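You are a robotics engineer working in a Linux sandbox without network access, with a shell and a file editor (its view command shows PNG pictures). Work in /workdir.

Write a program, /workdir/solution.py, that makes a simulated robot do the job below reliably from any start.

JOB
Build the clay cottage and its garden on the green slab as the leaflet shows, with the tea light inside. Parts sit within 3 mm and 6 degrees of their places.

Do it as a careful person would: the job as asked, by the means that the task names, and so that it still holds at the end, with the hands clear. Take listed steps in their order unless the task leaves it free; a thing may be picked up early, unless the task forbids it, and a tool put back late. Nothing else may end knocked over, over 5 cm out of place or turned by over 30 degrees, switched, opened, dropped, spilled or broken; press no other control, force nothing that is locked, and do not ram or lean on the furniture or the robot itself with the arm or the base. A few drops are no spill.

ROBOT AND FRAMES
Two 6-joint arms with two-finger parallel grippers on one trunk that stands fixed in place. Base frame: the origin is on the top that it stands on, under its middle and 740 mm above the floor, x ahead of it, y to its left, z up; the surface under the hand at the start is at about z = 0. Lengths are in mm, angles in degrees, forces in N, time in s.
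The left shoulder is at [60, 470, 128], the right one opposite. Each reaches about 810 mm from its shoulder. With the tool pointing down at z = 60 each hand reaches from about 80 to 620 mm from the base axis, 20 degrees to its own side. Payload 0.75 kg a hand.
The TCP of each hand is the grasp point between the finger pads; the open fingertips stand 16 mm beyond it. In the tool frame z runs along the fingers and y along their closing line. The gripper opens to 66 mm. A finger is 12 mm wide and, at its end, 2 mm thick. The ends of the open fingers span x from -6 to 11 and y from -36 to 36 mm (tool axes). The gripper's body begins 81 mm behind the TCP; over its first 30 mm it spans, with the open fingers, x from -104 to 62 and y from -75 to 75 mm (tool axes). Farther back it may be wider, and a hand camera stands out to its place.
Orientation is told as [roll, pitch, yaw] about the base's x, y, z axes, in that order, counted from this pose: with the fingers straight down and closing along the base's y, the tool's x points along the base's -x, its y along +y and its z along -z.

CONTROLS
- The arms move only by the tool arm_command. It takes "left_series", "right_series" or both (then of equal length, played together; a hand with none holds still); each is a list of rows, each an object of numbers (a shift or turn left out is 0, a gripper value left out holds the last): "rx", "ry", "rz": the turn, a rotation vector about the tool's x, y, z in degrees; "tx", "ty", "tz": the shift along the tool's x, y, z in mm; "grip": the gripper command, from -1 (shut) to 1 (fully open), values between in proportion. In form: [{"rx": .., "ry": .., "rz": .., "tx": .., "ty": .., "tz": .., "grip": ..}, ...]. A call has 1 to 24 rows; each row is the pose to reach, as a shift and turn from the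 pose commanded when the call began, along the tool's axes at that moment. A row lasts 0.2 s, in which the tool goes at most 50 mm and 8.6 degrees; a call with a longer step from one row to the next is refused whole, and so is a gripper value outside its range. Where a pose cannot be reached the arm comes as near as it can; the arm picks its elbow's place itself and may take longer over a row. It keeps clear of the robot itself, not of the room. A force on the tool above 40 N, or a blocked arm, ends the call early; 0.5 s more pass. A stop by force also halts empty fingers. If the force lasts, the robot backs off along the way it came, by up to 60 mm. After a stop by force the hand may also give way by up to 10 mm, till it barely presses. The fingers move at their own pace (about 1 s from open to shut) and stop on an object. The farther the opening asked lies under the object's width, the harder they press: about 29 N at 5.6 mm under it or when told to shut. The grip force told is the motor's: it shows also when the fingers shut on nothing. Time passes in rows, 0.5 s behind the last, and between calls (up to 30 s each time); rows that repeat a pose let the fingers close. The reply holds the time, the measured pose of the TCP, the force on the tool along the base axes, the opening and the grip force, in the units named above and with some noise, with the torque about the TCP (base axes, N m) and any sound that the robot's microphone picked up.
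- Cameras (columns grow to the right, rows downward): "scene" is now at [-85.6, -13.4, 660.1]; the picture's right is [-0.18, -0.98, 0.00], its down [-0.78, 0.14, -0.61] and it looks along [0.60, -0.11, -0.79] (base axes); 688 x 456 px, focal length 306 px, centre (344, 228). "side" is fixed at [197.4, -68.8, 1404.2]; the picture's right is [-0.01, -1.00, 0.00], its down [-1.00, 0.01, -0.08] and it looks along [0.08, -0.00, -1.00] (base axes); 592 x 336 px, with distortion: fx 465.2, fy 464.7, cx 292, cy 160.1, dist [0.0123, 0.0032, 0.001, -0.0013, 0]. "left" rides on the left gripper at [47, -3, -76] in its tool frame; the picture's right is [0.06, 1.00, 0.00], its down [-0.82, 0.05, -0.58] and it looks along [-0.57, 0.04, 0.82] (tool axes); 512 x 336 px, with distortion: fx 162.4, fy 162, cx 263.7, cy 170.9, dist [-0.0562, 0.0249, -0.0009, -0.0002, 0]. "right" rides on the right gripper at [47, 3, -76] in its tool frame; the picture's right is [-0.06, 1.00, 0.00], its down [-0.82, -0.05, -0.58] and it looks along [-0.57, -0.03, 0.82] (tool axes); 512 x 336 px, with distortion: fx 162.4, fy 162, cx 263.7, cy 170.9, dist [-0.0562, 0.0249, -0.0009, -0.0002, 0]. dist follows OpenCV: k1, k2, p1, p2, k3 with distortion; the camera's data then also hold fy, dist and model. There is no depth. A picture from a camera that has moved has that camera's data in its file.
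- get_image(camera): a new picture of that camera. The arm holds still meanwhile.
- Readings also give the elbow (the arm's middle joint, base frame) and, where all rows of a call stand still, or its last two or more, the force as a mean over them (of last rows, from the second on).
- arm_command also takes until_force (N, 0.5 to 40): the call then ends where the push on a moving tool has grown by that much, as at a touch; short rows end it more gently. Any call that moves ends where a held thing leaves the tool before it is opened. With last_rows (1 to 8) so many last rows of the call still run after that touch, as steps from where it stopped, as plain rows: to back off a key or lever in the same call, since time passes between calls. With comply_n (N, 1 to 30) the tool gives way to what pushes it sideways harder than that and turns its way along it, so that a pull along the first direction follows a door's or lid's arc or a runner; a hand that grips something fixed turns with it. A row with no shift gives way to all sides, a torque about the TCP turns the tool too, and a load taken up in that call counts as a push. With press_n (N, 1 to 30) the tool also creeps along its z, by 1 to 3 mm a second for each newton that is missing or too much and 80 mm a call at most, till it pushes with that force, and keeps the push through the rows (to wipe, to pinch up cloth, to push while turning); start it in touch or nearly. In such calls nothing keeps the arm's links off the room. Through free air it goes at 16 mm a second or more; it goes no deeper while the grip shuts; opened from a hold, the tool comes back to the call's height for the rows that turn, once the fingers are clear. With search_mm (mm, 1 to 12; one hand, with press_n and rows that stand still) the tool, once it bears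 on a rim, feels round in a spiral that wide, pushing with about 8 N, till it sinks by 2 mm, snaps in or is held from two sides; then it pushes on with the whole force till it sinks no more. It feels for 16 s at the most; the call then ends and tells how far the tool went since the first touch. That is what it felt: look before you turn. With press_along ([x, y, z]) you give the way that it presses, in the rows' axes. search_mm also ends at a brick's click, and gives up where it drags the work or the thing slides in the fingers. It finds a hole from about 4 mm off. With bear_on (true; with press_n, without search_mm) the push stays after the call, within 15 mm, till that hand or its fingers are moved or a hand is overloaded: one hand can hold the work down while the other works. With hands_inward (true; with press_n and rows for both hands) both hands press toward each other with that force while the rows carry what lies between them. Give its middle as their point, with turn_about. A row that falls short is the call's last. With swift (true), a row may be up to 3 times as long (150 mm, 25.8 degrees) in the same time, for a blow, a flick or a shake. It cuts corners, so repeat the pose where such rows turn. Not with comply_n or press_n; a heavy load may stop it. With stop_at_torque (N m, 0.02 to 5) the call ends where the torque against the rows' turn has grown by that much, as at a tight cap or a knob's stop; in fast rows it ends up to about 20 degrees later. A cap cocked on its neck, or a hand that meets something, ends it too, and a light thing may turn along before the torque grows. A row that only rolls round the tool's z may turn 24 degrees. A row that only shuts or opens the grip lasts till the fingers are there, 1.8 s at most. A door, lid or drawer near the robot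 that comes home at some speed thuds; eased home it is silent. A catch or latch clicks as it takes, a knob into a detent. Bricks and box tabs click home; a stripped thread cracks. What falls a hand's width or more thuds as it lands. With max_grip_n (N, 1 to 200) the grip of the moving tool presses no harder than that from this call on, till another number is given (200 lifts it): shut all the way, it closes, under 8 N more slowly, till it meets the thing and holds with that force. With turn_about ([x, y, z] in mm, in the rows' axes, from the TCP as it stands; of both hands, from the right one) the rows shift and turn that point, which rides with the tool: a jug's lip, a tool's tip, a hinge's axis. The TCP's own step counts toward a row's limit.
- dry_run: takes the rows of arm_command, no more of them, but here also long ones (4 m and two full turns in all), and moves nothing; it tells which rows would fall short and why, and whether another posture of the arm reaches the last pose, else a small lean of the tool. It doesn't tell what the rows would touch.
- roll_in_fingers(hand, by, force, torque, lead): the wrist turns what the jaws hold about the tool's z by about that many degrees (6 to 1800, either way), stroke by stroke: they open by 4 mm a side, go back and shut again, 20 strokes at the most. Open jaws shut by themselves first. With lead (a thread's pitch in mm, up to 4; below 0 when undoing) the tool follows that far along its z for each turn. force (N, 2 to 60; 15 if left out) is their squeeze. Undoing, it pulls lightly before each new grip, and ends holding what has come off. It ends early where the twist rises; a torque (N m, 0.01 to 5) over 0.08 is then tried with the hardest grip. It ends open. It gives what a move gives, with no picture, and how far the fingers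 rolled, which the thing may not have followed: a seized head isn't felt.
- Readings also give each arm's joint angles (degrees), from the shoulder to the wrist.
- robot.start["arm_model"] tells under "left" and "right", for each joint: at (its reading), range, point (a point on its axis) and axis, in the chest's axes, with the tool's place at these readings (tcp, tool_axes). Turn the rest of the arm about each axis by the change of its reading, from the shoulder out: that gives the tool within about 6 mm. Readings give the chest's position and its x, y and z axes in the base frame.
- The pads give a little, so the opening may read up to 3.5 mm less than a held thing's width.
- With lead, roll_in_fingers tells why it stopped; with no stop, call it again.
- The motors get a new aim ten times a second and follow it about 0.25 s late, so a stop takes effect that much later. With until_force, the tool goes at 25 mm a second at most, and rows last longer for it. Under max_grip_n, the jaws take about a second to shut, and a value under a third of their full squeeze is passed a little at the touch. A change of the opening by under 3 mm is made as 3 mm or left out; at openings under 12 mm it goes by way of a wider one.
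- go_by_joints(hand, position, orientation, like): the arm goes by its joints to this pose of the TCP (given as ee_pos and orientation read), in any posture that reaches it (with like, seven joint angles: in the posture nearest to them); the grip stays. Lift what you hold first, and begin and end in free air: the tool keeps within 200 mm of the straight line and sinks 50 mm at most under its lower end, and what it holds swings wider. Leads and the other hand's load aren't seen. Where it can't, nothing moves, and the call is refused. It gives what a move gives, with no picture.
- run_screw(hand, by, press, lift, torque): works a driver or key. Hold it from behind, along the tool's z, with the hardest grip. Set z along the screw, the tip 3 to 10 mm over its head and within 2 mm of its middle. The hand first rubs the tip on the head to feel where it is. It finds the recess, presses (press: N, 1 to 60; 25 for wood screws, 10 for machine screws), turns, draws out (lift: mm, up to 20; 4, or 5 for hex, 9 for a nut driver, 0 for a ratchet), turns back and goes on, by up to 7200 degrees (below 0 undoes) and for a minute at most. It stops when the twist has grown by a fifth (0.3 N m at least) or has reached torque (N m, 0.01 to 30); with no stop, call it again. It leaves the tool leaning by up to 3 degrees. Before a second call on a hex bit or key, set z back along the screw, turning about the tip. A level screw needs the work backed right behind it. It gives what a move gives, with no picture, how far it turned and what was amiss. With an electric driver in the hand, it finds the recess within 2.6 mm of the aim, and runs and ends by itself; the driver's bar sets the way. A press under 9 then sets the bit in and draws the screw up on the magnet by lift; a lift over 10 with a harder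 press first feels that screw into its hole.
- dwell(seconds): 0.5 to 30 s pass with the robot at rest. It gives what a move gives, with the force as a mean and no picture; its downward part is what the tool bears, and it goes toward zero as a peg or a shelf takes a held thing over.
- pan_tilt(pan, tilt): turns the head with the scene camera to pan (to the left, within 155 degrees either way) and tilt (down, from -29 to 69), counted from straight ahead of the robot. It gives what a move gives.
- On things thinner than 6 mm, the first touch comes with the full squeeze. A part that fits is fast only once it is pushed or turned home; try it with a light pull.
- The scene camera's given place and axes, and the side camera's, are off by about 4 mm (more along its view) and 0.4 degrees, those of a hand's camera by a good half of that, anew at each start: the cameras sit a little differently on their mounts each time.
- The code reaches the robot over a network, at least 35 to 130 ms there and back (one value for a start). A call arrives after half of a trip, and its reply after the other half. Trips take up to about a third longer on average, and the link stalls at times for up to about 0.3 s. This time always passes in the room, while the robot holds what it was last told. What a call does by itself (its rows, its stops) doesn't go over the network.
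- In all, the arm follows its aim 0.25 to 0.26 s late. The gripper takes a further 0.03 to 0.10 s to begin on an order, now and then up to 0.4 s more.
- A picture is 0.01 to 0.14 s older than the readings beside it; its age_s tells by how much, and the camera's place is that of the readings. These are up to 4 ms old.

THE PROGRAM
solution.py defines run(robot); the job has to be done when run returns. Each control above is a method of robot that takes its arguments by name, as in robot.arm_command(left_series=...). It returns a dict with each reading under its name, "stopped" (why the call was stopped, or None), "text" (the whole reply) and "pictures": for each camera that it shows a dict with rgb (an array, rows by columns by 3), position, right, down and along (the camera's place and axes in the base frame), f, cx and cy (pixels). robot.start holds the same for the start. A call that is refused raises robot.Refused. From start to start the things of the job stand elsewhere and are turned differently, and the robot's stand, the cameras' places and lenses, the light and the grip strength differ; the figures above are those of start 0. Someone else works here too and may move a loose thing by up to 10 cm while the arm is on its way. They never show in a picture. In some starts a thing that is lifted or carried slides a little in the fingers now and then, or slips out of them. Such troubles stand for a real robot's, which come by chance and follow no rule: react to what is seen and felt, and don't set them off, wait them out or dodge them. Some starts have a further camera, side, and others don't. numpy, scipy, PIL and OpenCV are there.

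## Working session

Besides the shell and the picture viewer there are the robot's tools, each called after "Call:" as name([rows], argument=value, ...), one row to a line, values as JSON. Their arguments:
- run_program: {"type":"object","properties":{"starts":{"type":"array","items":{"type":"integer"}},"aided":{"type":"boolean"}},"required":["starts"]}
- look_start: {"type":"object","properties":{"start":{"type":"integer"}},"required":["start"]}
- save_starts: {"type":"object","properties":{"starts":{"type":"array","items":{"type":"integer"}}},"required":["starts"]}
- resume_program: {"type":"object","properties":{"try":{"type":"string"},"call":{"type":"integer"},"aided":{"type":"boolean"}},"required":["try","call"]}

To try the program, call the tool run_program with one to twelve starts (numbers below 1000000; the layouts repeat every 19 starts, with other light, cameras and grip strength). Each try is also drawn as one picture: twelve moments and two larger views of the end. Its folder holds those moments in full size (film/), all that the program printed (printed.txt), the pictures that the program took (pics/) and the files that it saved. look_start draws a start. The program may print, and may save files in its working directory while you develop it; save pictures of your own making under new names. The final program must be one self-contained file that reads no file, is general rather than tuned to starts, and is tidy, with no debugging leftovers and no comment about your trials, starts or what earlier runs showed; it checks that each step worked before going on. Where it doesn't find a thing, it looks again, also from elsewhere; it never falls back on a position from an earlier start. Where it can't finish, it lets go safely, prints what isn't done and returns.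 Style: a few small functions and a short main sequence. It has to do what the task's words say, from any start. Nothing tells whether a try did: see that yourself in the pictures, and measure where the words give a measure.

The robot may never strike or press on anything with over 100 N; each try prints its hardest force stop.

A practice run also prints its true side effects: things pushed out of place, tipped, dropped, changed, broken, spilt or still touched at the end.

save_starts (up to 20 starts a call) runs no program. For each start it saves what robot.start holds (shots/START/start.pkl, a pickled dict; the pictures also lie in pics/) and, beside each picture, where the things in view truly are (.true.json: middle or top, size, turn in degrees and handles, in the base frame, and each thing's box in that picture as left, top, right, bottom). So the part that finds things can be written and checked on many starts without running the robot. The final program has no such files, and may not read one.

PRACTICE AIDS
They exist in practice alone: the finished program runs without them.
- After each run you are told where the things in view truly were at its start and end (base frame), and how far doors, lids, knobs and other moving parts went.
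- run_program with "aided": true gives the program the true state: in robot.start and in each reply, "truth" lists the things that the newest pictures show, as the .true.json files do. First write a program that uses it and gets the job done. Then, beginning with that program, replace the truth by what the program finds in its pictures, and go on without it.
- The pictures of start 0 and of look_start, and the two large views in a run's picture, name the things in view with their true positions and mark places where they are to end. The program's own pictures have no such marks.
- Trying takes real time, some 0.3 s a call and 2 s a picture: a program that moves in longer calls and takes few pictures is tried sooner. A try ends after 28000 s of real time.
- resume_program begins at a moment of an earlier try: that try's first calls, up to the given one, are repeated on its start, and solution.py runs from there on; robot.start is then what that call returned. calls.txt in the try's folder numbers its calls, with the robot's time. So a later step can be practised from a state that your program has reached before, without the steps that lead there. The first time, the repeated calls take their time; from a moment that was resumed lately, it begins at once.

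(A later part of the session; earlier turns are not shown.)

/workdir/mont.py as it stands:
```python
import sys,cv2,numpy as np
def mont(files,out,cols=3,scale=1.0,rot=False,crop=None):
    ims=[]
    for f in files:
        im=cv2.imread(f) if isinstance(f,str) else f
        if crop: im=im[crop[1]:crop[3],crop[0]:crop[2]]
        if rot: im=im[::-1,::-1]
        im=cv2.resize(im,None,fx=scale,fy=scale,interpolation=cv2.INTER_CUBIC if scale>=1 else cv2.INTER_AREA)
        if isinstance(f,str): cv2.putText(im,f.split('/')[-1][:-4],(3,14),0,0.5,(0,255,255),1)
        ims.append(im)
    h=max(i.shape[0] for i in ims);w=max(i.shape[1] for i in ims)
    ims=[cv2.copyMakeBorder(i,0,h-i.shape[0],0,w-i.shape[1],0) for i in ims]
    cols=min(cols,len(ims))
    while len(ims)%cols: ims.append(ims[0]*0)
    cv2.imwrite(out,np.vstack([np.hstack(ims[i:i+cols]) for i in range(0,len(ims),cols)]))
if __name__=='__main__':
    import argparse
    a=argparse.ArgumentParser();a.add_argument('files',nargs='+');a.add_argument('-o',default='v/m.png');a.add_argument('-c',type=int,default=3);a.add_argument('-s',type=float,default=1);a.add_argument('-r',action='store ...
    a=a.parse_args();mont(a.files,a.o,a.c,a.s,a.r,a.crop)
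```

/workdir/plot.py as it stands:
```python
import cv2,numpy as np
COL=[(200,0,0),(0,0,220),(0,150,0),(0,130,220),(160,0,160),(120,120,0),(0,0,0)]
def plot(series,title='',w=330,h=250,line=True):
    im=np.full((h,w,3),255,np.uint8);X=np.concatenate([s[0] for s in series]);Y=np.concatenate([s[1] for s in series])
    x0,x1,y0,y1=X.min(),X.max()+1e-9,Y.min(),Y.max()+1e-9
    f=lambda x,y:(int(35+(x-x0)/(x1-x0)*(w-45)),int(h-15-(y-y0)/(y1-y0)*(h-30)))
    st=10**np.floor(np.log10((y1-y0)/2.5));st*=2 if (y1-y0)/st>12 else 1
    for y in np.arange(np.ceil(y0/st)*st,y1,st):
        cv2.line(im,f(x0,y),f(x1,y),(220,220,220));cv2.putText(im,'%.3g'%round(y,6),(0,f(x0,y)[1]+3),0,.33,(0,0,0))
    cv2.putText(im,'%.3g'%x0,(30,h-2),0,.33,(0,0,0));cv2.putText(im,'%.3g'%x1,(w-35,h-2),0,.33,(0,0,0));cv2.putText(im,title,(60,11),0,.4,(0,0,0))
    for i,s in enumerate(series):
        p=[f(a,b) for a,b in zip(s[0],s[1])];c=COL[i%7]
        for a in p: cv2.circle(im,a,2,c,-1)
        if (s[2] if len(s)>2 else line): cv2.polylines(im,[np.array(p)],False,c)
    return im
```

```bash
cd /workdir && cat src/c_arm.py src/d_view.py
```

```text
# ---------------------------------------------------------------- the arms

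DOWN = np.diag([-1.0, 1.0, -1.0, 1.0])
LOWEST, HIGHEST = np.array([[-30, -80, 30, -120, 12, -168], [105, 66, 160, 120, 120, 168]])
PARKED = np.array([5.0, -20, 105, 0, 85, 0])
FRICTION = np.array([0.1, 0.6, 0.25, 0.12, 0.15, 0.15])
FINGERTIP = np.array([3.7, 0.0, 12.0])


def finger_balls():
    balls = [(x, 16, -70, 12) for x in (-8, 8)]
    for z in (15, 12, 8, 4, -1, -7, -14, -22, -31, -41, -52):
        back = 16 - z
        r = 0.9 + 0.125 * back
        for x in np.linspace(-1.2 - 0.3 * back + r, 8.6 + 0.27 * back - r, 4):
            balls.append((x, 0.1 * back + r, z, r + 0.3))
    return np.array(balls)


FINGER_BALLS = finger_balls()
HAND_BALLS = np.array([(-83, 0, -114, 33), (-45, 0, -125, 22), (52, 0, -82, 12), (33, 0, -87, 8),
                       (0, 0, -125, 33), (0, 0, -160, 36), (0, 0, -200, 42)]
                      + [(x, y, -92, 14) for x in (-9, 9) for y in range(-63, 64, 14)], float)


def placed_balls(T, balls):
    return np.c_[apply(T, balls[:, :3]), balls[:, 3]]


def hand_balls(T, width):
    finger = FINGER_BALLS + (0, width / 2, 0, 0)
    return placed_balls(T, np.vstack([HAND_BALLS, finger, finger * (1, -1, 1, 1)]))


class Chain:
    """An arm's kinematics, with errors in its six joints, its stand (six) and its camera's mount (six)."""

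    def __init__(self, side, errors=np.zeros(18)):
        self.side, self.errors = side, errors
        self.signs = np.array([side, 1, 1, side, 1, side])
        self.stand = nudged(shift(60, -470 * side, 128), errors[6:12])

    def links(self, q):
        a = (q + self.errors[:6]) * self.signs
        elbow = self.stand @ turn(z=a[0]) @ turn(y=a[1]) @ shift(59.55, 0, 300) @ turn(y=a[2])
        wrist = elbow @ shift(z=300) @ turn(z=a[3]) @ turn(y=a[4]) @ turn(z=a[5])
        return self.stand, elbow, wrist, wrist @ shift(z=199.77)

    def tool(self, q):
        return self.links(q)[-1]

    def joints(self, T):
        local = inv(self.stand) @ T
        wrist = apply(local, (0, 0, -199.77))
        upper, span = np.hypot(59.55, 300), np.linalg.norm(wrist)
        slope = np.degrees(np.arccos(wrist[2] / span))
        rise, fall = (np.degrees(np.arccos(min(1, (a * a + span * span - b * b) / (2 * a * span))))
                      for a, b in ((upper, 300), (300, upper)))
        M = (turn(z=heading(wrist)) @ turn(y=slope + fall)).T @ local
        a = [heading(wrist), slope - rise - 11.227, rise + fall + 11.227,
             heading(M[:, 2]), lean(M), heading((-M[2, 0], M[2, 1]))]
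        return np.array(a) * self.signs - self.errors[:6]

    def reach(self, T):
        """The joint angles for a tool pose, or None where it is out of easy reach."""
        q = self.joints(T)
        return q if (q > LOWEST).all() and (q < HIGHEST).all() else None


class Arm:
    """One arm: where it is and what it holds, and moves along joint paths that allow for friction."""

    def __init__(self, robot, name):
        self.robot, self.name = robot, name
        self.nominal = self.chain = Chain(1 if name == "right" else -1)
        self.held = self.hold = self.other = None
        self.read(robot.start)
        self.mount = inv(self.tool) @ camera_pose(robot.start["pictures"][name])
        self.aim, self.sense = self.q.copy(), np.zeros(6)

    def read(self, reply):
        T = shift(*reply[self.name + "_ee_pos"])
        T[:3, :3] = Rotation.from_euler("xyz", reply[self.name + "_orientation"], degrees=True).as_matrix()
        self.q = self.nominal.joints(T @ DOWN)
        self.width = reply[self.name + "_gripper_width"]

    @property
    def tool(self):
        return self.chain.tool(self.q)

    @property
    def lens(self):
        return nudged(self.mount, self.chain.errors[12:])

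    def balls(self, q, width=None):
        shoulder, elbow, wrist, tool = self.chain.links(q)
        crook = apply(elbow @ turn(y=-q[2]), (-60, 0, 0))
        spine = np.vstack([np.linspace(elbow[:3, 3], wrist[:3, 3], 9)[:-1], np.linspace(shoulder[:3, 3], crook, 5)])
        return np.vstack([np.c_[spine, [32] * 8 + [48] * 5], hand_balls(tool, self.width if width is None else width)])

    def room(self, q, things, width=None, alone=False):
        """How far the arm, with what it holds, keeps off the things, itself and the other arm."""
        balls = self.balls(q, width)
        if self.held:
            dots = apply(self.chain.tool(q) @ self.hold, self.held.solid.dots)
            balls = np.vstack([balls, np.c_[dots, np.ones(len(dots))]])
        room = min(clearance(balls, things), cdist(balls[13:14, :3], balls[:13, :3]).min() - 45)
        return room if alone else min(room, between(balls, self.other.balls(self.other.q)))

    def anchor(self, q):
        """Goes to a posture by its absolute pose, after which the pose that rows count from is known."""
        T = self.nominal.tool(q)
        angles = Rotation.from_matrix((T @ DOWN)[:3, :3]).as_euler("xyz", degrees=True)
        self.read(self.robot.go_by_joints(hand=self.name, position=T[:3, 3].tolist(),
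                                          orientation=angles.tolist(), like=np.insert(q, 2, 0).tolist()))
        self.aim, self.sense = q, np.clip((q - self.q) / FRICTION, -1, 1)

    def send(self, aims, **options):
        """Plays the joint aims as rows; a stop is a Trouble."""
        for first in range(0, len(aims), 20):
            start, part = inv(self.nominal.tool(self.aim)), aims[first:first + 20]
            steps = [gap(np.eye(4), start @ self.nominal.tool(q)) for q in part]
            rows = [dict(zip(("tx", "ty", "tz", "rx", "ry", "rz"), map(float, step))) for step in steps]
            reply = self.robot.arm_command(**{self.name + "_series": rows}, **options)
            self.read(reply)
            self.aim = part[-1]
            if reply["stopped"] or "short" in reply["text"]:
                self.aim, self.sense = self.q.copy(), np.zeros(6)
                raise Trouble(f"the {self.name} arm was stopped: {reply['stopped']}")

    def follow(self, path, pace=1.0, **options):
        """Goes through the joint postures, each joint led by as much as its friction holds it back."""
        knots = np.vstack([np.linspace(a, b, 8, endpoint=False) for a, b in zip([self.q] + path, path)] + [path[-1]])
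        poses = [self.nominal.tool(q) for q in knots]
        costs = [max(np.divide(apart(A, B), (30, 5.8))) + 1e-6 for A, B in zip(poses, poses[1:])]
        along = np.r_[0, np.cumsum(costs)] / pace
        count = int(np.ceil(along[-1] + 1.2))
        speeds = np.minimum(1, 0.4 * (1 + np.minimum(np.arange(count), np.arange(count)[::-1])))
        bias, last, aims = self.aim - self.q - self.sense * FRICTION, self.q, []
        for s in np.cumsum(speeds) / speeds.sum() * along[-1]:
            q = np.array([np.interp(s, along, column) for column in knots.T])
            self.sense = np.clip(self.sense + (q - last) / 0.1, -1, 1)
            aims.append(q + bias + self.sense * FRICTION)
            last = q
        self.send(aims + aims[-1:], **options)

    def line(self, start, end):
        """The joint postures along a straight move of the tool, or None where it leaves the reach."""
        count = int(max(np.divide(apart(start, end), (12, 6)))) + 1
        path = [self.chain.reach(nudged(start, gap(start, end) * i / count)) for i in range(1, count + 1)]
        return None if any(q is None for q in path) else path

    def glide(self, T, pace=0.4, **options):
        path = self.line(self.tool, T)
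        if path is None:
            raise Trouble(f"the {self.name} arm is at the end of its reach")
        self.follow(path, pace, **options)

    def travel(self, goal, things):
        """Goes to a posture by the shortest clear way among some that lead over the things."""
        def above(q):
            return [[], [q - (0, 8, 0, 0, 0, 0)], [q - (0, 18, 0, 0, 0, 0)],
                    [q - (0, 10, 0, 0, 0, 0), np.r_[q[0], PARKED[1:5] - (15, 0, 0, 0), q[5]]]]

        def clear(path, margin):
            for a, b in zip([self.q] + path, path):
                for q in np.linspace(a, b, int(np.max(abs(b - a) / (1.5, 1.5, 2, 4, 4, 7))) + 2)[1:]:
                    need = min(margin, *(room - 2 + np.abs(q - end).max() for end, room in ends))
                    if self.room(q, things) < need:
                        return False
            return True

        ends = [(q, self.room(q, things)) for q in (self.q, goal)]
        ways = [up + down[::-1] + [goal] for up in above(self.q) for down in above(goal)]
        ways.sort(key=lambda way: np.abs(np.diff([self.q] + way, axis=0)).sum())
        for margin, way in itertools.product((22, 8), ways):
            if clear(way, margin):
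                return self.follow(way)
        raise Trouble(f"the {self.name} arm finds no clear way")

    def grip(self, width, **options):
        rows = [{"grip": float(np.clip(width / 33 - 1, -1, 1))}]
        self.read(self.robot.arm_command(**{self.name + "_series": rows}, **options))

    def viewpoints(self, target, distances, slopes):
        """Postures from which the camera has the target in the clear part of its picture."""
        for distance, slope, side, roll in itertools.product(distances, slopes, range(0, 360, 20), (0, 180)):
            sight = shift(*target) @ turn(z=side) @ turn(y=-slope) @ DOWN @ shift(z=-distance) @ turn(z=roll)
            q = self.chain.reach(sight @ turn(y=10) @ shift(*-self.lens[:3, 3]))
            if q is not None:
                yield q


def between(balls, others):
    return (cdist(balls[:, :3], others[:, :3]) - balls[:, 3:] - others[:, 3]).min()


def camera_pose(picture):
    u, _, v = np.linalg.svd(np.c_[picture["right"], picture["down"], picture["along"]])
    T = shift(*picture["position"])
    T[:3, :3] = u @ v
    return T


# ---------------------------------------------------------------- pictures

# Ranges of log(red / green), log(blue / green) and log brightness, counted from those of the table's wood.
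PAINTS = {"lawn": [(-0.6, -0.22), (-0.45, 0.05), (-1.8, 0.7)], "leaf": [(-0.9, -0.3), (-0.35, 0.08), (-1.8, -0.1)],
          "blue": [(-1.2, -0.22), (0.34, 1.4), (-1.2, 0.7)], "red": [(0.22, 1.4), (-0.4, 0.35), (-1.6, 0.6)],
          "brown": [(0.04, 0.28), (-0.4, 0.14), (-1.7, -0.25)], "white": [(-0.32, -0.04), (0.08, 0.44), (-0.6, 2)],
          "cream": [(-0.3, -0.04), (0.04, 0.36), (-0.6, 2)], "pine": [(-0.22, 0.04), (-0.1, 0.14), (0.22, 2)],
          "flame": [(-0.2, 0.4), (-1.2, 0), (-0.4, 2)]}
WOOD = np.array([0.2, -0.33])

# A finger's cross-sections: z, its span in x, and its span outward from the gripping line.
FINGER_SECTIONS = [(16, -1.5, 9, 0.3, 3), (-39, -18, 20, 6, 22), (-46, -20, 26.5, 6.5, 25), (-53, -23, 27.5, 7, 26),
                   (-59, -22, 24, 7.5, 26), (-61, -17, 18, 7.5, 25), (-80, -17, 18, 7.5, 25), (-80, -19, 18, -40, 42),
                   (-90, -19, 10, -40, 42)]


class Edges:
    """Points on the edges of a thing that a picture should show: in space, in the picture, the way
    across the edge out of the face that shows, that face's paint, and whether the paint ends there."""

    def __init__(self, *columns):
        self.columns = columns
        self.points, self.pixels, self.across, self.paints, self.outline = columns

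    def __len__(self):
        return len(self.points)

    def only(self, keep):
        return Edges(*(column[keep] for column in self.columns))


class View:
    """A picture with its camera's pose, and what of the robot stands in its way."""

    def __init__(self, picture, T, balls=()):
        self.image, self.T, self.balls = picture["rgb"].astype(np.float32), T, np.reshape(balls, (-1, 4))
        self.focal = np.array([picture["f"], picture.get("fy", picture["f"])])
        self.centre = np.array([picture["cx"], picture["cy"]]) - 0.5
        self.distortion = np.array(picture.get("dist", np.zeros(5)), float)
        self.size = np.array(self.image.shape[1::-1])
        self.mask = np.pad(np.zeros(self.size[::-1] - 6, np.uint8), 3, constant_values=1)

    def tints(self):
        """For each paint, how well each pixel has its colour, from 0 to 1."""
        soft = cv2.GaussianBlur(self.image, (0, 0), 0.7) + 8
        tones = np.log(np.dstack([soft[..., 0] / soft[..., 1], soft[..., 2] / soft[..., 1], soft.mean(2)]))
        unlike = np.abs(tones[..., :2] - WOOD).max(2) + self.mask
        wood = tones[unlike < 0.13]
        tones -= np.median(wood, 0) if len(wood) > 500 else np.float32([*WOOD, 4.85])
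        tints = {}
        for paint, ranges in PAINTS.items():
            low, high = np.float32(ranges).T
            inside = np.minimum(tones - low, high - tones) / np.float32([0.06, 0.06, 0.2])
            tints[paint] = (0.5 + inside).clip(0, 1).prod(2) * (self.mask == 0)
        tints["pine or cream"] = np.maximum(tints["pine"], tints["cream"])
        return tints

    def vivid(self):
        """The image with the wood's grain and shadows toned down and all other colours strengthened."""
        wood = unit(np.exp([WOOD[0], 0, WOOD[1]]))
        return self.image @ np.float32(2.2 * np.eye(3) - 1.4 * np.outer(wood, wood))

    def contrasts(self):
        """For eight directions, how much of an edge across it each pixel has, from 0 to 1."""
        soft = cv2.GaussianBlur(self.vivid, (0, 0), 1.0)
        gx, gy = cv2.Sobel(soft, -1, 1, 0) / 8, cv2.Sobel(soft, -1, 0, 1) / 8
        slopes = np.array([np.linalg.norm(gx * np.cos(a) + gy * np.sin(a), axis=2) for a in np.arange(8) * np.pi / 8])
        excess = (slopes - 0.7 * np.roll(slopes, 4, 0) - 1).clip(0)
        return 1.3 * excess / (excess + 8) * (self.mask == 0)

    def index(self, pixels):
        places = pixels.round().clip(0, self.size - 1).astype(int)
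        return places[..., 1], places[..., 0]

    def mask_fingers(self, lens, width, margin):
        for side in (-1, 1):
            rings = [level(rect(x0 - margin, x1 + margin, side * (width / 2 + y0 - margin),
                                side * (width / 2 + y1 + margin)), z) for z, x0, x1, y0, y1 in FINGER_SECTIONS]
            for pair in zip(rings, rings[1:]):
                corners = self.pixels(apply(inv(lens), np.vstack(pair))).round().astype(np.int32)
                cv2.fillConvexPoly(self.mask, cv2.convexHull(corners), 1)
        self.mask = cv2.dilate(self.mask, np.ones((5, 5)))

    def pixels(self, local):
        x, y = (local[:, :2] / np.maximum(local[:, 2:], 1)).T
        k1, k2, p1, p2, k3 = self.distortion
        r = np.minimum(x * x + y * y, 5)
        gain = 1 + r * (k1 + r * (k2 + r * k3))
        bent = x * gain + 2 * p1 * x * y + p2 * (r + 2 * x * x), y * gain + p1 * (r + 2 * y * y) + 2 * p2 * x * y
        return np.stack(bent, 1) * self.focal + self.centre

    def project(self, points):
        return self.pixels(apply(inv(self.T), np.reshape(points, (-1, 3))))

    def shows(self, points, things):
        eye = self.T[:3, 3]
        seen = self.mask[self.index(self.project(points))] == 0
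        for thing in things:
            if seen.any():
                back = inv(thing.T)
                seen[seen] = ~thing.solid.hides(apply(back, eye), apply(back, points[seen]))
        centres = self.balls[:, :3] - eye
        along = unit(points - eye) @ centres.T
        nearest = along.clip(0, np.linalg.norm(points - eye, axis=1, keepdims=True))
        off = (centres ** 2).sum(1) + nearest * (nearest - 2 * along)
        return seen & (off > (self.balls[:, 3] + 2) ** 2).all(1)

    def edges(self, thing, others=(), spacing=2.0):
        solid, local = thing.solid, inv(self.T) @ thing.T
        front = (solid.normals @ inv(local)[:3, 3] > solid.offsets)[solid.sides]
        outline = front[:, 0] != front[:, 1]
        pieces = np.flatnonzero(outline | (solid.sharp & front[:, 0]))
        a, b = (apply(local, end[pieces]) for end in solid.pieces)
        chords = self.pixels(b) - self.pixels(a)
        lengths = np.linalg.norm(chords, axis=1) * (np.minimum(a[:, 2], b[:, 2]) > 15)
        total = np.r_[0, np.cumsum(lengths)]
        marks = np.arange(spacing / 2, total[-1], spacing)
        j = np.searchsorted(total, marks) - 1
        points = apply(self.T, a[j] + (b - a)[j] * ((marks - total[j]) / lengths[j])[:, None])
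        second = (3 * front + (solid.normals @ thing.T[2, :3])[solid.sides])[pieces[j]].argmax(1)
        across = unit(chords)[j, ::-1] * np.where(second[:, None], (1, -1), (-1, 1))
        paints = solid.colours[solid.sides[pieces[j], second]]
        edges = Edges(points, self.project(points), across, paints, (outline | solid.painted)[pieces[j]])
        seen = self.shows(points, [thing] + [other for other in others if other is not thing])
        return edges.only(seen & (paints != "wood"))


def sample(image, pixels):
    """The image's values at an array of places, whose last axis is (column, row)."""
    places = pixels.astype(np.float32).reshape(len(pixels), -1, 2)
    values = cv2.remap(image, places, None, cv2.INTER_CUBIC, borderMode=cv2.BORDER_REPLICATE)
    return values.reshape(pixels.shape[:-1] + image.shape[2:])
```

```bash
cd /workdir && cat src/e_fit.py src/f_world.py; cat harness.py dev.py
```

```text
# ---------------------------------------------------------------- fitting shapes to pictures

def slack(sideways, height=0.0, tilt=0.0, spin=0.0):
    """How far a pose may be off, as columns of nudges."""
    return np.diag([sideways, sideways, height, tilt, tilt, spin]).astype(float)


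def about(point, T):
    """Changes nudges that turn about a point into nudges of the pose T."""
    out = np.eye(6)
    out[:3, 3:] = np.radians(np.cross(np.eye(3), T[:3, 3] - point).T)
    return out


def find_edges(view, edges, reach):
    """How far across each edge point the picture has an edge, and how much that is worth."""
    steps = np.arange(-np.ceil(2 * reach) - 2, np.ceil(2 * reach) + 2.1, 0.5)
    line = edges.pixels[:, None] + steps[:, None] * edges.across[:, None]
    beside = edges.across[:, None, ::-1] * (0.8, -0.8)
    profile = sum(sample(view.vivid, line + k * beside) for k in (-1, 0, 1)) / 3
    slope = 2 * np.linalg.norm(ndimage.gaussian_filter1d(profile, 1.0, axis=1, order=1), axis=2)
    before, here, after = slope[:, :-2], slope[:, 1:-1], slope[:, 2:]
    merit = ((here >= before) & (here > after) & (here > 4)) * np.minimum(here, 40)
    merit *= np.exp(-0.5 * (steps[1:-1] / (1.5 * reach)) ** 2)
    best = np.arange(len(edges)), merit.argmax(1)
    curve = np.minimum(before[best] - 2 * here[best] + after[best], -1e-3)
    offset = steps[1:-1][best[1]] + (0.25 * (before[best] - after[best]) / curve).clip(-0.5, 0.5)
    return offset, (merit[best] > 0) * np.minimum(here[best] / 16, 1)


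def fit(views, things, slacks, others=(), reaches=(3, 2, 1.5, 1, 1)):
    """Moves the things and views that have slack till the things' edges lie on those in the pictures."""
    place = {item: slice(6 * i, 6 * i + 6) for i, item in enumerate(slacks)}
    first = {item: item.T for item in slacks}
    state = np.zeros(6 * len(slacks))
    for reach in reaches:
        blocks = []
        for view, thing in itertools.product(views, things):
            edges = view.edges(thing, {*things, *others})
            if len(edges) < 6:
                continue
            pull = np.stack([((view.project(edges.points + 0.01 * axis) - edges.pixels) * edges.across).sum(1)
                             for axis in np.eye(3)], 1) / 0.01
            rows = np.zeros((len(edges), len(state)))
            for item, sign in ((thing, 1), (view, -1)):
                if item in slacks:
                    lever = np.radians(np.cross(edges.points - item.T[:3, 3], pull))
                    rows[:, place[item]] = sign * np.c_[pull, lever] @ slacks[item]
            bias = np.c_[0.25 * edges.outline, 0.07 * edges.across]
            blocks.append((rows, bias, *find_edges(view, edges, reach), np.zeros(len(edges))))
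        step = np.zeros(len(state))
        for _ in range(4):
            normal, right = np.eye(len(state)), -state
            for rows, bias, offset, worth, shared in blocks:
                rest = offset - rows @ step
                weight = worth / (0.25 * reach ** 2 + (rest - shared) ** 2)
                blame = np.linalg.solve(np.eye(3) + (bias.T * weight) @ bias, bias.T * weight)
                shared[:] = bias @ (blame @ rest)
                weighted = (rows - bias @ (blame @ rows)).T * weight
                normal, right = normal + weighted @ rows, right + weighted @ offset
            step = np.linalg.solve(normal, right)
        state += step
        for item in slacks:
            item.T = nudged(first[item], slacks[item] @ state[place[item]])
    for item in slacks:
        item.doubt = slacks[item] @ np.linalg.inv(normal)[place[item], place[item]] @ slacks[item].T


def support(view, edges, shifts=0.0):
    """How well the picture bears out each edge point, in contrast and in colour, for each set of shifts."""
    pixels = edges.pixels + shifts
    direction = np.round(np.arctan2(edges.across[:, 1], edges.across[:, 0]) * 8 / np.pi).astype(int) % 8
    contrast = view.contrasts[(direction, *view.index(pixels))]
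    tint = np.zeros(contrast.shape)
    for paint in set(edges.paints):
        these = edges.paints == paint
        inside, outside = (view.tints[paint][view.index(pixels[..., these, :] + off * edges.across[these])]
                           for off in (-1.5, 2.5))
        tint[..., these] = inside * (1 - 0.7 * outside * edges.outline[these])
    return contrast, 0.3 + 0.7 * tint


def rough_evidence(view, edges, shifts):
    contrast, colour = support(view, edges, shifts)
    return ((0.3 + 0.7 * contrast) * colour - 0.3).sum(-1)


def agreement(view, thing, others):
    """For each of a thing's edge points in a view, how surely the picture has it just there, from 0 to 1."""
    edges = view.edges(thing, others, 1.5)
    if len(edges) < 6:
        return np.zeros(0)
    contrast, colour = support(view, edges)
    offset, worth = find_edges(view, edges, 1)
    return (0.3 + 0.7 * np.minimum(1.5 * contrast, 1) * (worth > 0) * np.exp(-0.6 * offset ** 2)) * colour


def swing(view, things, others, span):
    """Turns a camera by up to span degrees to where its picture agrees best with the things."""
    edges = Edges(*map(np.concatenate, zip(*(view.edges(thing, others, 5).columns for thing in things))))
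    local = apply(inv(view.T), edges.points)
    turns = [turn(*span * np.array(t)) for t in itertools.product(*[np.linspace(-1, 1, n) for n in (23, 23, 7)])]
    shifts = np.array([view.pixels(local @ T[:3, :3]) for T in turns]) - edges.pixels
    view.T = view.T @ turns[rough_evidence(view, edges, shifts).argmax()]


def fit_chain(arm, views):
    """Finds the errors of the arm that explain where its camera was; returns the views that they explain."""
    spread = np.repeat([1.0, 2.5, 6.0, 0.5, 3.0, 0.25], 3)
    scales = [np.linalg.inv(np.linalg.cholesky(4 * view.doubt + slack(0.15, 0.15, 0.04, 0.04) ** 2)) for view in views]

    def gaps(errors):
        chain, lens = Chain(arm.chain.side, errors), nudged(arm.mount, errors[12:])
        return [scale @ gap(chain.tool(view.q) @ lens, view.T) for view, scale in zip(views, scales)]

    def misfit(errors):
        return np.concatenate([step / (1 + step @ step / 20) ** 0.35 for step in gaps(errors)] + [errors / spread])

    errors = optimize.least_squares(misfit, np.zeros(18), x_scale=spread, max_nfev=40).x
    arm.chain = Chain(arm.chain.side, errors)
    return [view for view, step in zip(views, gaps(errors)) if step @ step < 60]


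# ---------------------------------------------------------------- finding things

def patches(views, kind, places, others, count):
    """Those of the places at which all views show a patch of the kind's colour and size."""
    merit = np.ones(len(places))
    for view in views:
        tint = view.tints[kind.paint].copy()
        for other in others:
            local = apply(inv(view.T) @ other.T, other.solid.dots)
            if other.kind.paint.startswith(kind.paint) and local[:, 2].min() > 15:
                hull = cv2.convexHull(view.pixels(local).round().astype(np.int32))
                cv2.polylines(cv2.fillConvexPoly(tint, hull, 0), [hull], True, 0, 3)
        local = apply(inv(view.T), places)
        sizes = np.round(2 * np.log2(0.5 * kind.girth * view.focal[0] / local[:, 2].clip(60)))
        blob = np.zeros(len(places))
        for size in np.unique(sizes):
            inner, outer = (cv2.GaussianBlur(tint, (0, 0), k * 2 ** (size / 2)) for k in (1, 2.5))
            blob[sizes == size] = (inner - 0.7 * outer)[view.index(view.pixels(local[sizes == size]))]
        merit *= blob.clip(0) ** (1 / len(views))
    while count and merit.max() > 0.04:
        best, count = places[merit.argmax()], count - 1
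        merit[np.linalg.norm((places - best)[:, :2], axis=1) < 1.3 * kind.girth] = 0
        yield best


def resting_poses(kind, heart):
    """The ways in which a thing may lie with its heart at this point."""
    for tilt in kind.tilts:
        span = 360 / len(kind.turns) if tilt % 180 == 0 else 360
        for yaw in np.arange(0, span, min(20, 400 / kind.radius)):
            yield shift(*heart) @ turn(z=yaw) @ turn(x=tilt) @ shift(*-kind.heart)


def fitted(views, kind, T, others, loose):
    """A thing fitted from this pose, with the evidence for it and, as merit, how well the worst view agrees."""
    thing = Thing(kind, T)
    fit(views, [thing], {thing: about(apply(T, kind.heart), T) @ loose}, others, (2, 1.5, 1, 1))
    marks = [agreement(view, thing, others) for view in views]
    thing.evidence = sum((mark - 0.4).sum() for mark in marks)
    thing.merit = min((mark.mean() for mark in marks if len(mark)), default=0)
    return thing


def best_pose(views, kind, guesses, others, span, rise, loose):
    """Tries the guesses, shifted by up to span sideways and rise in height, and fits the best of them.
    Returns a thing in the best pose, with how well the worst view bears it out as its merit."""
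    step = max(span / 14, 0.8 * min(np.linalg.norm(guesses[0][:3, 3] - view.T[:3, 3]) / view.focal[0] for view in views))
    axes = [np.arange(-round(extent / step), round(extent / step) + 1) * step for extent in (span, span, rise)]
    moves, rough = np.array(list(itertools.product(*axes))), []
    for T in guesses:
        heart, total = apply(T, kind.heart), np.zeros(len(moves))
        for view in views:
            spacing = max(1.5, kind.radius * view.focal[0] / np.linalg.norm(heart - view.T[:3, 3]) / 8)
            edges = view.edges(Thing(kind, T), others if len(guesses) < 20 else (), spacing)
            total += spacing * rough_evidence(view, edges, (view.project(heart + moves) - view.project(heart))[:, None])
        rough.append((total.max(), shift(*moves[total.argmax()]) @ T))
    rough.sort(key=lambda pair: -pair[0])
    tilts = [round(lean(T)) for _, T in rough]
    tried = [fitted(views, kind, T, others, loose) for i, (_, T) in enumerate(rough) if i < 3 or tilts[i] not in tilts[:i]]
    best = max(tried, key=lambda thing: thing.evidence)
    if len(kind.turns) == 1:
        tried.append(fitted(views, kind, best.T @ turn(z=180), others, loose))
    return max(tried, key=lambda thing: thing.evidence)


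# ---------------------------------------------------------------- the table

# What the arms keep off: the camera's mast, and, counted from the board, the leaflet, the pots and the walls.
MAST = Kind("mast", loft([level(oval(0, 0, 62), 0), level(oval(-100, 0, 55), 700)], "grey"))
SURROUNDS = [Kind("leaflet", loft([level(rect(-215, 235, 190, 500), -9), level(rect(-215, 235, 335, 500), 260)], "grey")),
             Kind("pots", prism(rect(-700, 700, 245, 500), -9, 90, "grey")),
             Kind("back wall of the room", prism(rect(-900, 900, 330, 600), -9, 900, "grey")),
             Kind("side wall of the room", prism(rect(-900, -630, -900, 600), -9, 900, "grey"))]
PARTS = [DOOR, GABLE, GABLE, FRONT, BACK, ROOF, FENCE, TRUNK, CROWN, LIGHT, CHIMNEY, TOADSTOOL, TOADSTOOL, TOADSTOOL]


def grid(xs, ys, zs):
    return np.stack(np.meshgrid(xs, ys, zs), -1).reshape(-1, 3).astype(float)


class Table:
    """What is known of the things on the table."""

    def __init__(self):
        self.slab, self.rack, self.block, self.board = (Thing(kind) for kind in (SLAB, RACK, BLOCK, BOARD))
        self.parts = [Thing(kind) for kind in PARTS]
        self.built = {}

    def things(self, *left_out):
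        return [thing for thing in [self.slab, self.rack, self.block, self.board] + self.parts
                if thing.T is not None and thing not in left_out]

    def obstacles(self, *left_out):
        fixed = [] if self.board.T is None else [Thing(kind, self.board.T) for kind in SURROUNDS]
        return self.things(*left_out) + fixed + [Thing(MAST, np.eye(4))]

    def holders(self, part):
        """The free slots and holes of the rack and the block that take this part."""
        poses = {FENCE: [self.block.T @ shift(0, 20, -12)], TRUNK: [self.block.T @ shift(30, 85, -14)],
                 CHIMNEY: [self.block.T @ BLOCK_SOCKET @ shift(z=-12)],
                 TOADSTOOL: [self.block.T @ T @ shift(z=-12) for T in BLOCK_HOLES]}.get(part.kind, [])
        if part.kind in (DOOR, GABLE, FRONT, BACK):
            poses = [self.rack.T @ T @ turn(z=a) for T in RACK_SLOTS for a in (0, 180)[:3 - len(part.kind.turns)]]
        others = [other for other in self.things(part) if other in self.parts]
        return [T for T in poses if all(apart(T, other.T)[0] > 15 for other in others)]

    def find_stands(self, view):
        for thing, kind, top in ((self.slab, SLAB, 29), (self.rack, FULL_RACK, 27), (self.block, BLOCK, 27)):
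            others = self.things(thing)
            places = grid(range(150, 520, 4), range(-520, 520, 4), top + kind.heart[2])
            guesses = [T for heart in patches([view], kind, places, others, 3) for T in resting_poses(kind, heart)]
            best = guesses and best_pose([view], kind, guesses, others, 45, 0, slack(5, spin=3))
            if not best or best.merit < 0.3:
                raise Trouble(f"the {kind.name} is not to be seen")
            thing.T, thing.merit = best.T, best.merit
        self.place_board()

    def place_board(self):
        along = heading(self.block.T[:3, 3] - self.rack.T[:3, 3]) + 1
        self.board.T = shift(*self.rack.T[:2, 3], 9) @ turn(z=along) @ shift(230)

    def spot(self, view, part):
        """Looks for a part all over the table in a view from above; tells whether it is there."""
        kind, others = part.kind, self.things(part)
        holders = self.holders(part)
        best = holders and best_pose([view], kind, holders, others, 3, 0, slack(1.5, spin=1))
        if not best or best.merit < 0.5:
            ground = grid(range(-560, 590, 2), range(-400, 250, 2), -9)
            ground = apply(self.board.T, ground[(ground[:, 1] < 180) | (ground[:, 0] > 240)])
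            ground = ground[(ground[:, 0] > 0) & (cdist(ground, [(60, -470, 0), (60, 470, 0)]).min(1) > 100)]
            places = ground + (view.T[:3, 3] - ground) * (9 + 0.7 * kind.heart[2]) / view.T[2, 3]
            guesses = [T for heart in patches([view], kind, places, others, 5) for T in resting_poses(kind, heart)]
            best = guesses and best_pose([view], kind, guesses, others, 3 + kind.radius / 6, 0, slack(3, spin=8))
        part.T = best.T if best and best.merit > 0.45 else None
        part.merit = best and best.merit
        return part.T is not None


# ---- development harness
import pickle, time, traceback, builtins
np.set_printoptions(precision=2, suppress=True, linewidth=200)
_LOG = []
_TXT = []
def note(*a):
    _TXT.append('[%d] ' % len(_LOG) + ' '.join(str(round(x, 2) if isinstance(x, float) else x) for x in a))
class _Tap:
    def __init__(s, r):
        s.r = r; s.start = r.start; s.Refused = r.Refused
    def __getattr__(s, n):
        def f(**kw):
            try: o = getattr(s.r, n)(**kw)
            except s.Refused as e:
                _LOG.append((n, kw, {'refused': str(e)})); note('REFUSED', e); raise
            d = {k: v for k, v in o.items() if k not in ('pictures', 'text')}
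            d['text'] = '\n'.join(l for l in o['text'].split('\n') if not l.startswith(('t:', 'left_', 'right_', 'chest', 'head', 'left joints allow', 'right joints allow')))
            if n != 'get_image' and (d['text'] or o['stopped']): note('TEXT', o['stopped'], '|', d['text'])
            d['pictures'] = {c: {k: v for k, v in p.items() if k != 'rgb'} for c, p in (o.get('pictures') or {}).items()}
            _LOG.append((n, kw, d))
            return o
        return f
_run = run
def run(robot):
    t = time.time(); c = time.process_time()
    try: _run(_Tap(robot))
    except Exception:
        note(traceback.format_exc()); print(traceback.format_exc()[-400:])
    finally:
        note('real', time.time() - t, 'cpu', time.process_time() - c)
        pickle.dump((robot.start, _LOG), open('log.pkl', 'wb')); open('notes.txt', 'w').write('\n'.join(_TXT) + '\n')
import glob,pickle,json,time,sys
for _f in sorted(glob.glob('/workdir/src/[a-y]_*.py')): exec(compile(open(_f).read(),_f,'exec'))
np.set_printoptions(precision=2,suppress=True,linewidth=200)
NAMES={'garden slab':SLAB,'tea light':LIGHT,'back wall':BACK,'doorway wall':FRONT,'clay door':DOOR,'gable':GABLE,'roof':ROOF,'chimney':CHIMNEY,'trunk':TRUNK,'crown':CROWN,'fence':FENCE,'toadstool':TOADSTOOL,'board':BOARD}
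def true_things(tr):
    out=[]
    for t in tr:
        k=[v for n,v in NAMES.items() if n in t['name']]
        if not k: continue
        k=k[0];th=Thing(k,shift(*t['centre'])@turn(z=t['yaw'] if k is not BOARD else -90)@shift(*-k.solid.middle));th.tilt=t['tilt'];out.append(th)
        if k is BOARD: out.pop()
        if k is DOOR:
            c=np.array(t['centre'])+[115,-230,0];out+=[Thing(BOARD,shift(c[0],c[1],9)@turn(z=-90)),Thing(RACK,shift(c[0],c[1]+230,27)@turn(z=-90)),Thing(BLOCK,shift(c[0]-10,c[1]-355,27)@turn(z=-90))]
            out[-1].tilt=out[-2].tilt=out[-3].tilt=0
    return out
class Fake:
    def __init__(s,n): s.start=pickle.load(open(f'/workdir/shots/{n}/start.pkl','rb'))
def shot_truth(n): return true_things(json.load(open(glob.glob(f'/workdir/shots/{n}/pics/*scene.true.json')[0]))['things'])
import os
from mont import mont
from plot import plot
def load(run):
    s,L=pickle.load(open(f'/workdir/runs/{run}/log.pkl','rb'))
    F=sorted((f for f in glob.glob(f'/workdir/runs/{run}/pics/*.png') if '/000_' not in f),key=lambda f:int(f.split('/')[-1].split('_')[0]));i=0
    for n,kw,o in L:
        for c,p in o.get('pictures',{}).items():
            if i<len(F):
                assert c in F[i].split('/')[-1],(c,F[i]);p['file']=F[i];i+=1
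    return s,L
def withrgb(p): return dict(p,rgb=cv2.imread(p['file'])[...,::-1].copy())
def run_views(run):
    s,L=load(run);r=type('R',(),dict(start=s));A={h:Arm(r,h) for h in('left','right')};V=[]
    for n,kw,o in L:
        if 'left_ee_pos' in o:
            for a in A.values(): a.read(o)
        if n=='get_image':
            c=kw['camera'];p=withrgb(o['pictures'][c])
            if c=='scene': v=View(p,camera_pose(p))
            else: a=A[c];v=View(p,a.tool@a.lens);v.mask_fingers(a.lens,a.width,3);v.q=a.q
            v.cam=c;v.truth=o.get('truth');v.pic=p;V.append(v)
    return A,V
def overlay(v,things,sc=2,box=None,others=(),col=(255,0,255)):
    im=v.image.astype(np.uint8)[...,::-1].copy();im[cv2.morphologyEx(v.mask,cv2.MORPH_GRADIENT,np.ones((2,2)))>0]=(255,255,0)
    im=cv2.resize(im,None,fx=sc,fy=sc,interpolation=cv2.INTER_CUBIC)
    for t in things:
        for u in v.edges(t,list(things)+list(others),3/sc).pixels: cv2.circle(im,tuple(int(round(x)) for x in (u+.5)*sc-.5),0,col,-1)
    if box is not None:
        m=300*sc;im=cv2.copyMakeBorder(im,m,m,m,m,0);b=(np.clip(box,-290,900)*sc).astype(int)+m;im=im[b[1]:b[3],b[0]:b[2]]
    return np.ascontiguousarray(im[::-1,::-1]) if v.size[0]==512 else im
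def cal_views(run):
    A,V=run_views(run);th=true_things(V[0].truth);E,VT,TT=pickle.load(open(f'/workdir/runs/{run}/cal.pkl','rb'))
    for a,e in zip(A.values(),E): a.chain=Chain(a.chain.side,e)
    for t,T in zip(th+V,TT+VT): t.T=T
    for v in V[1:]: v.mask[3:-3,3:-3]=0;v.mask_fingers(A[v.cam].lens,66,0)
    return A,V,th
```

```bash
cd /workdir && cat x4.py t10.py t13.py rep.py par.sh mont.py; ls runs; ls runs/008_start4 | head -20
```

```text
NAMES={'garden slab':SLAB,'tea light':LIGHT,'back wall':BACK,'doorway wall':FRONT,'clay door':DOOR,'gable':GABLE,'roof':ROOF,'chimney':CHIMNEY,'trunk':TRUNK,'crown':CROWN,'fence':FENCE,'toadstool':TOADSTOOL}
def run(robot):
    L,R=Arm(robot,'left'),Arm(robot,'right');L.other,R.other=R,L
    for a in (L,R): a.travel(PARKED,[]);note(a.aim-a.q);a.anchor(PARKED);note(a.aim-a.q)
    note(robot.dry_run(left_series=[dict(tz=10)])['text']);note(robot.dry_run(left_series=[dict(tx=-700)])['text'])
    robot.pan_tilt(pan=-8,tilt=57)
    o=robot.get_image(camera='scene');th=[]
    for t in o['truth']:
        k=[v for n,v in NAMES.items() if n in t['name']]
        if not k: continue
        k=k[0];th.append(Thing(k,shift(*t['centre'])@turn(z=t['yaw'])@shift(*-k.solid.middle)))
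        if k is DOOR:
            c=np.array(t['centre'])+[115,-230,0];th+=[Thing(BOARD,shift(c[0],c[1],9)@turn(z=-90)),Thing(RACK,shift(c[0],c[1]+230,27)@turn(z=-90)),Thing(BLOCK,shift(c[0]-10,c[1]-355,27)@turn(z=-90))]
            th.append(Thing(Kind('l',loft([level(rect(-215,235,190,400),-9),level(rect(-215,235,335,400),260)],'w')),th[-3].T))
    th.append(Thing(Kind('m',loft([level(oval(0,0,65),0),level(oval(-100,0,60),700)],'w')),np.eye(4)))
    g=lambda k:[t for t in th if t.kind is k]
    for a in (L,R):
        Q=[]
        for k,n in ((SLAB,6),(RACK if a is L else BLOCK,3)):
            C=[q for q in a.viewpoints(g(k)[0].T[:3,3],(190,240),(10,30,50)) if a.room(q,th)>=29.9]
            for i in range(n):
                Q.append(C[np.argmax(cdist(np.array(C)/(1,1,1,1,1,2.5),np.array(Q+[PARKED])/(1,1,1,1,1,2.5)).min(1))])
        while Q:
            q=Q.pop(int(np.argmin(cdist(Q,[a.q]))));a.travel(q,th);robot.get_image(camera=a.name);note(a.name,q,a.q-q)
        for t in (g(LIGHT)+g(CHIMNEY)+g(TOADSTOOL)+g(ROOF) if a is R else g(DOOR)):
            C=[q for q in a.viewpoints(t.middle,(160,),(25,45)) if a.room(q,th)>=25]
            if C: q=C[np.argmin(cdist(C,[a.q]))];a.travel(q,th);robot.get_image(camera=a.name);note(t.kind.name,q,a.q-q)
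        a.travel(PARKED,th)
from dev import *
for run in sys.argv[1:]:
    t0=time.time();A,V=run_views(run);th=true_things(V[0].truth);marks=[t for t in th if t.kind in (SLAB,RACK,BLOCK)]
    for h,a in A.items():
        W=[v for v in V if v.cam==h][:9]
        for i,v in enumerate(W):
            v.T=a.chain.tool(v.q)@a.lens;swing(v,marks,th,8 if i<3 else 4);fit([v],marks,{v:slack(6,6,3,3)},th,(6,4,3,2,1.5,1));
            fit_chain(a,W[:i+1])
        for it in range(2):
            for v in W: v.T=a.chain.tool(v.q)@a.lens
            fit(W,marks,{**{v:slack(2,2,1,1) for v in W},**{t:slack(2,0,0,1) for t in marks if t.kind is not SLAB}},th,(2,1,1));fit_chain(a,W)
        G=np.array([gap(a.chain.tool(v.q)@a.lens,v.T) for v in W]);print(run,h,a.chain.errors,'\n   ',G.std(0),abs(G).max(0))
        for v in V:
            if v.cam==h: v.T=a.chain.tool(v.q)@a.lens
    swing(V[0],marks,th,2);fit(V[:1],marks,{V[0]:slack(5,5,.5,.5)},th);print(gap(camera_pose(V[0].pic),V[0].T),time.time()-t0)
    pickle.dump(([a.chain.errors for a in A.values()],[v.T for v in V],[t.T for t in th]),open(f'runs/{run}/cal.pkl','wb'))
from dev import *
for n in sys.argv[1:]:
    t0=time.time()
    if '_' in n: A,V=run_views(n);v=V[0];th=true_things(v.truth)
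    else:
        r=Fake(n);p=r.start['pictures']['scene'];A=[Arm(r,h) for h in('left','right')];v=View(p,camera_pose(p));th=shot_truth(n)
    W=Table();W.find_stands(v)
    for p in W.parts: W.spot(v,p)
    out=[]
    for t in [W.slab,W.rack,W.block]+W.parts:
        if t.T is None: out.append(t.kind.name[:3]+':NONE%.2f'%(t.merit or 0));continue
        u=min([u for u in th if u.kind is t.kind] or th,key=lambda u:np.linalg.norm(u.middle-t.middle));d=np.linalg.norm(apply(u.T,u.kind.heart)-apply(t.T,t.kind.heart));a=min(apart(u.T@S,t.T)[1] for S in t.kind.turns)
        out.append('%s%d'%(t.kind.name[:2],100*t.merit)+('(!%d,%d)'%(d,a) if d>22 or a>10 and t.kind not in(TOADSTOOL,CHIMNEY,CROWN,LIGHT) else ''))
    print(n,' '.join(out),'%.0fs'%(time.time()-t0))
"""usage: python rep.py file <<EOF  with blocks  <<<<\nold\n====\nnew\n>>>>"""
import sys,re
t=sys.stdin.read();f=sys.argv[1] if len(sys.argv)>1 else None
for m in re.finditer(r'^<<<<(.*?)\n(.*?)^====\n(.*?)^>>>>',t,re.S|re.M):
    if m[1].strip(): f=m[1].strip()
    s=open(f).read();old,new=m[2],m[3]
    if '\n...\n' in old:
        a,b=old.split('\n...\n');
        if s.count(a+'\n')!=1: print('FAIL start',s.count(a+'\n'),f,a[:80]);continue
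        i=s.index(a+'\n');j=s.find(b,i+len(a))
        if j<0: print('FAIL end',f,b[:80]);continue
        s=s[:i]+new+s[j+len(b):]
    elif s.count(old)!=1: print('FAIL',s.count(old),f,old[:100]);continue
    else: s=s.replace(old,new)
    open(f,'w').write(s)
#!/bin/bash
# par.sh script args... : one process per arg, two at a time
export OMP_NUM_THREADS=1 OPENBLAS_NUM_THREADS=1; s=$1; shift; printf '%s\n' "$@" | xargs -P2 -n1 python $s
import sys,cv2,numpy as np
def mont(files,out,cols=3,scale=1.0,rot=False,crop=None):
    ims=[]
    for f in files:
        im=cv2.imread(f) if isinstance(f,str) else f
        if crop: im=im[crop[1]:crop[3],crop[0]:crop[2]]
        if rot: im=im[::-1,::-1]
        im=cv2.resize(im,None,fx=scale,fy=scale,interpolation=cv2.INTER_CUBIC if scale>=1 else cv2.INTER_AREA)
        if isinstance(f,str): cv2.putText(im,f.split('/')[-1][:-4],(3,14),0,0.5,(0,255,255),1)
        ims.append(im)
    h=max(i.shape[0] for i in ims);w=max(i.shape[1] for i in ims)
    ims=[cv2.copyMakeBorder(i,0,h-i.shape[0],0,w-i.shape[1],0) for i in ims]
    cols=min(cols,len(ims))
    while len(ims)%cols: ims.append(ims[0]*0)
    cv2.imwrite(out,np.vstack([np.hstack(ims[i:i+cols]) for i in range(0,len(ims),cols)]))
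if __name__=='__main__':
    import argparse
    a=argparse.ArgumentParser();a.add_argument('files',nargs='+');a.add_argument('-o',default='v/m.png');a.add_argument('-c',type=int,default=3);a.add_argument('-s',type=float,default=1);a.add_argument('-r',action='store_true');a.add_argument('--crop',type=int,nargs=4)
    a=a.parse_args();mont(a.files,a.o,a.c,a.s,a.r,a.crop)
002_start1
003_start1
004_start1
005_start1
005_start2
005_start3
006_start1
006_start2
007_start2
007_start3
008_start12
008_start15
008_start17
008_start18
008_start4
008_start7
008_start9
cal.pkl
calls.txt
film
film.png
log.pkl
notes.txt
pics
printed.txt
solution.py
```

View /workdir/start0/pics/000_scene.png

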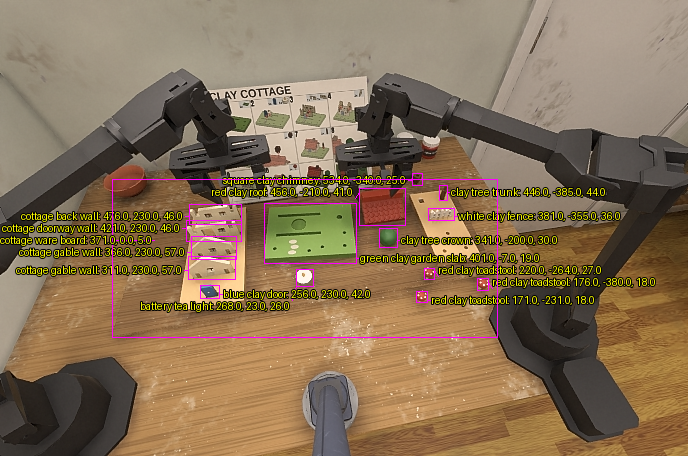

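```bash
cd /workdir && ls v | head -80; cat t8.py; ls runs/008_start4/pics; cat runs/008_start4/printed.txt | head -30
```

```text
a.png
b.png
c.png
left.pkl
left2.pkl
m.png
right.pkl
sc0.png
sc12.png
sc18.png
sc6.png
from dev import *
for n in range(19):
    r=Fake(n);A=[Arm(r,h) for h in('left','right')];th=shot_truth(n)
    S=[t for t in th if t.kind is SLAB][0];B=[t for t in th if t.kind is BOARD][0]
    leaf=Thing(Kind('l',loft([level(rect(-215,235,190,400),-9),level(rect(-215,235,335,400),260)],'w')),B.T)
    obs=[t for t in th if t.kind in(SLAB,BOARD,RACK,BLOCK)]+[leaf]
    seq=[(DOOR,shift(-44,-14,-14)),(LIGHT,HOUSE@shift(z=-6)),(FRONT,HOUSE@shift(0,-32,-10)),(BACK,HOUSE@shift(0,32,-10)),(GABLE,HOUSE@shift(-43)@turn(z=90)),(GABLE,HOUSE@shift(43)@turn(z=90)),(ROOF,HOUSE@shift(z=45)),(CHIMNEY,HOUSE@shift(26,0,96)),(TRUNK,TRUNK_HOLE@shift(z=-14)),(CROWN,TRUNK_HOLE@shift(z=34)),(FENCE,shift(58,-58,-12))]+[(TOADSTOOL,T@shift(z=-12)) for T in TOADSTOOL_HOLES]
    line=[]
    for k,G in seq:
        G=S.T@G;res=''
        for a in (A if k in(LIGHT,TOADSTOOL,TRUNK,CROWN,FENCE) else A[:1] if k in (DOOR,FRONT,BACK,GABLE) else A[1:]):
            ok=None
            for tl in sorted(range(-80,81,5),key=abs):
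                for U in (k.turns if len(k.turns)>1 else BACK.turns):
                    T=G@U@shift(z=k.height)@turn(y=-tl)@DOWN@shift(*-FINGERTIP)
                    q=a.chain.reach(T);q2=a.chain.reach(shift(z=65 if k in(GABLE,FRONT) else 30)@T)
                    if q is not None and q2 is not None and a.room(q,obs,k.width+8,True)>1: ok=tl;break
                if ok is not None:break
            res+=a.name[0]+str(ok if ok is not None else 'XX')
        line.append(k.name[:2]+':'+res);obs.append(Thing(k,G))
    print(n,S.T[:2,3],round(heading(S.T[:,0])),B.T[:2,3],' '.join(line))
000_left.json
000_left.png
000_right.json
000_right.png
000_scene.json
000_scene.png
000_side.json
000_side.png
009_scene.json
009_scene.png
011_left.json
011_left.png
014_left.json
014_left.png
018_left.json
018_left.png
020_left.json
020_left.png
023_left.json
023_left.png
028_left.json
028_left.png
032_left.json
032_left.png
034_left.json
034_left.png
037_left.json
037_left.png
039_left.json
039_left.png
045_right.json
045_right.png
047_right.json
047_right.png
051_right.json
051_right.png
054_right.json
054_right.png
056_right.json
056_right.png
062_right.json
062_right.png
064_right.json
064_right.png
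067_right.json
067_right.png
069_right.json
069_right.png
072_right.json
072_right.png
075_right.json
075_right.png
078_right.json
078_right.png
080_right.json
080_right.png
082_right.json
082_right.png
085_right.json
085_right.png
```

```bash
cd /workdir && python mont.py runs/008_start4/pics/0{11,14,18}_left.png runs/008_start4/pics/0{45,47,51}_right.png -r -c 3 -o v/m.png; python - <<'E'
import cv2
im=cv2.imread('/workdir/runs/008_start4/pics/009_scene.png');cv2.imwrite('/workdir/v/a.png',cv2.resize(im,None,fx=2,fy=2,interpolation=cv2.INTER_CUBIC))
E
```

```text
(no output)
```

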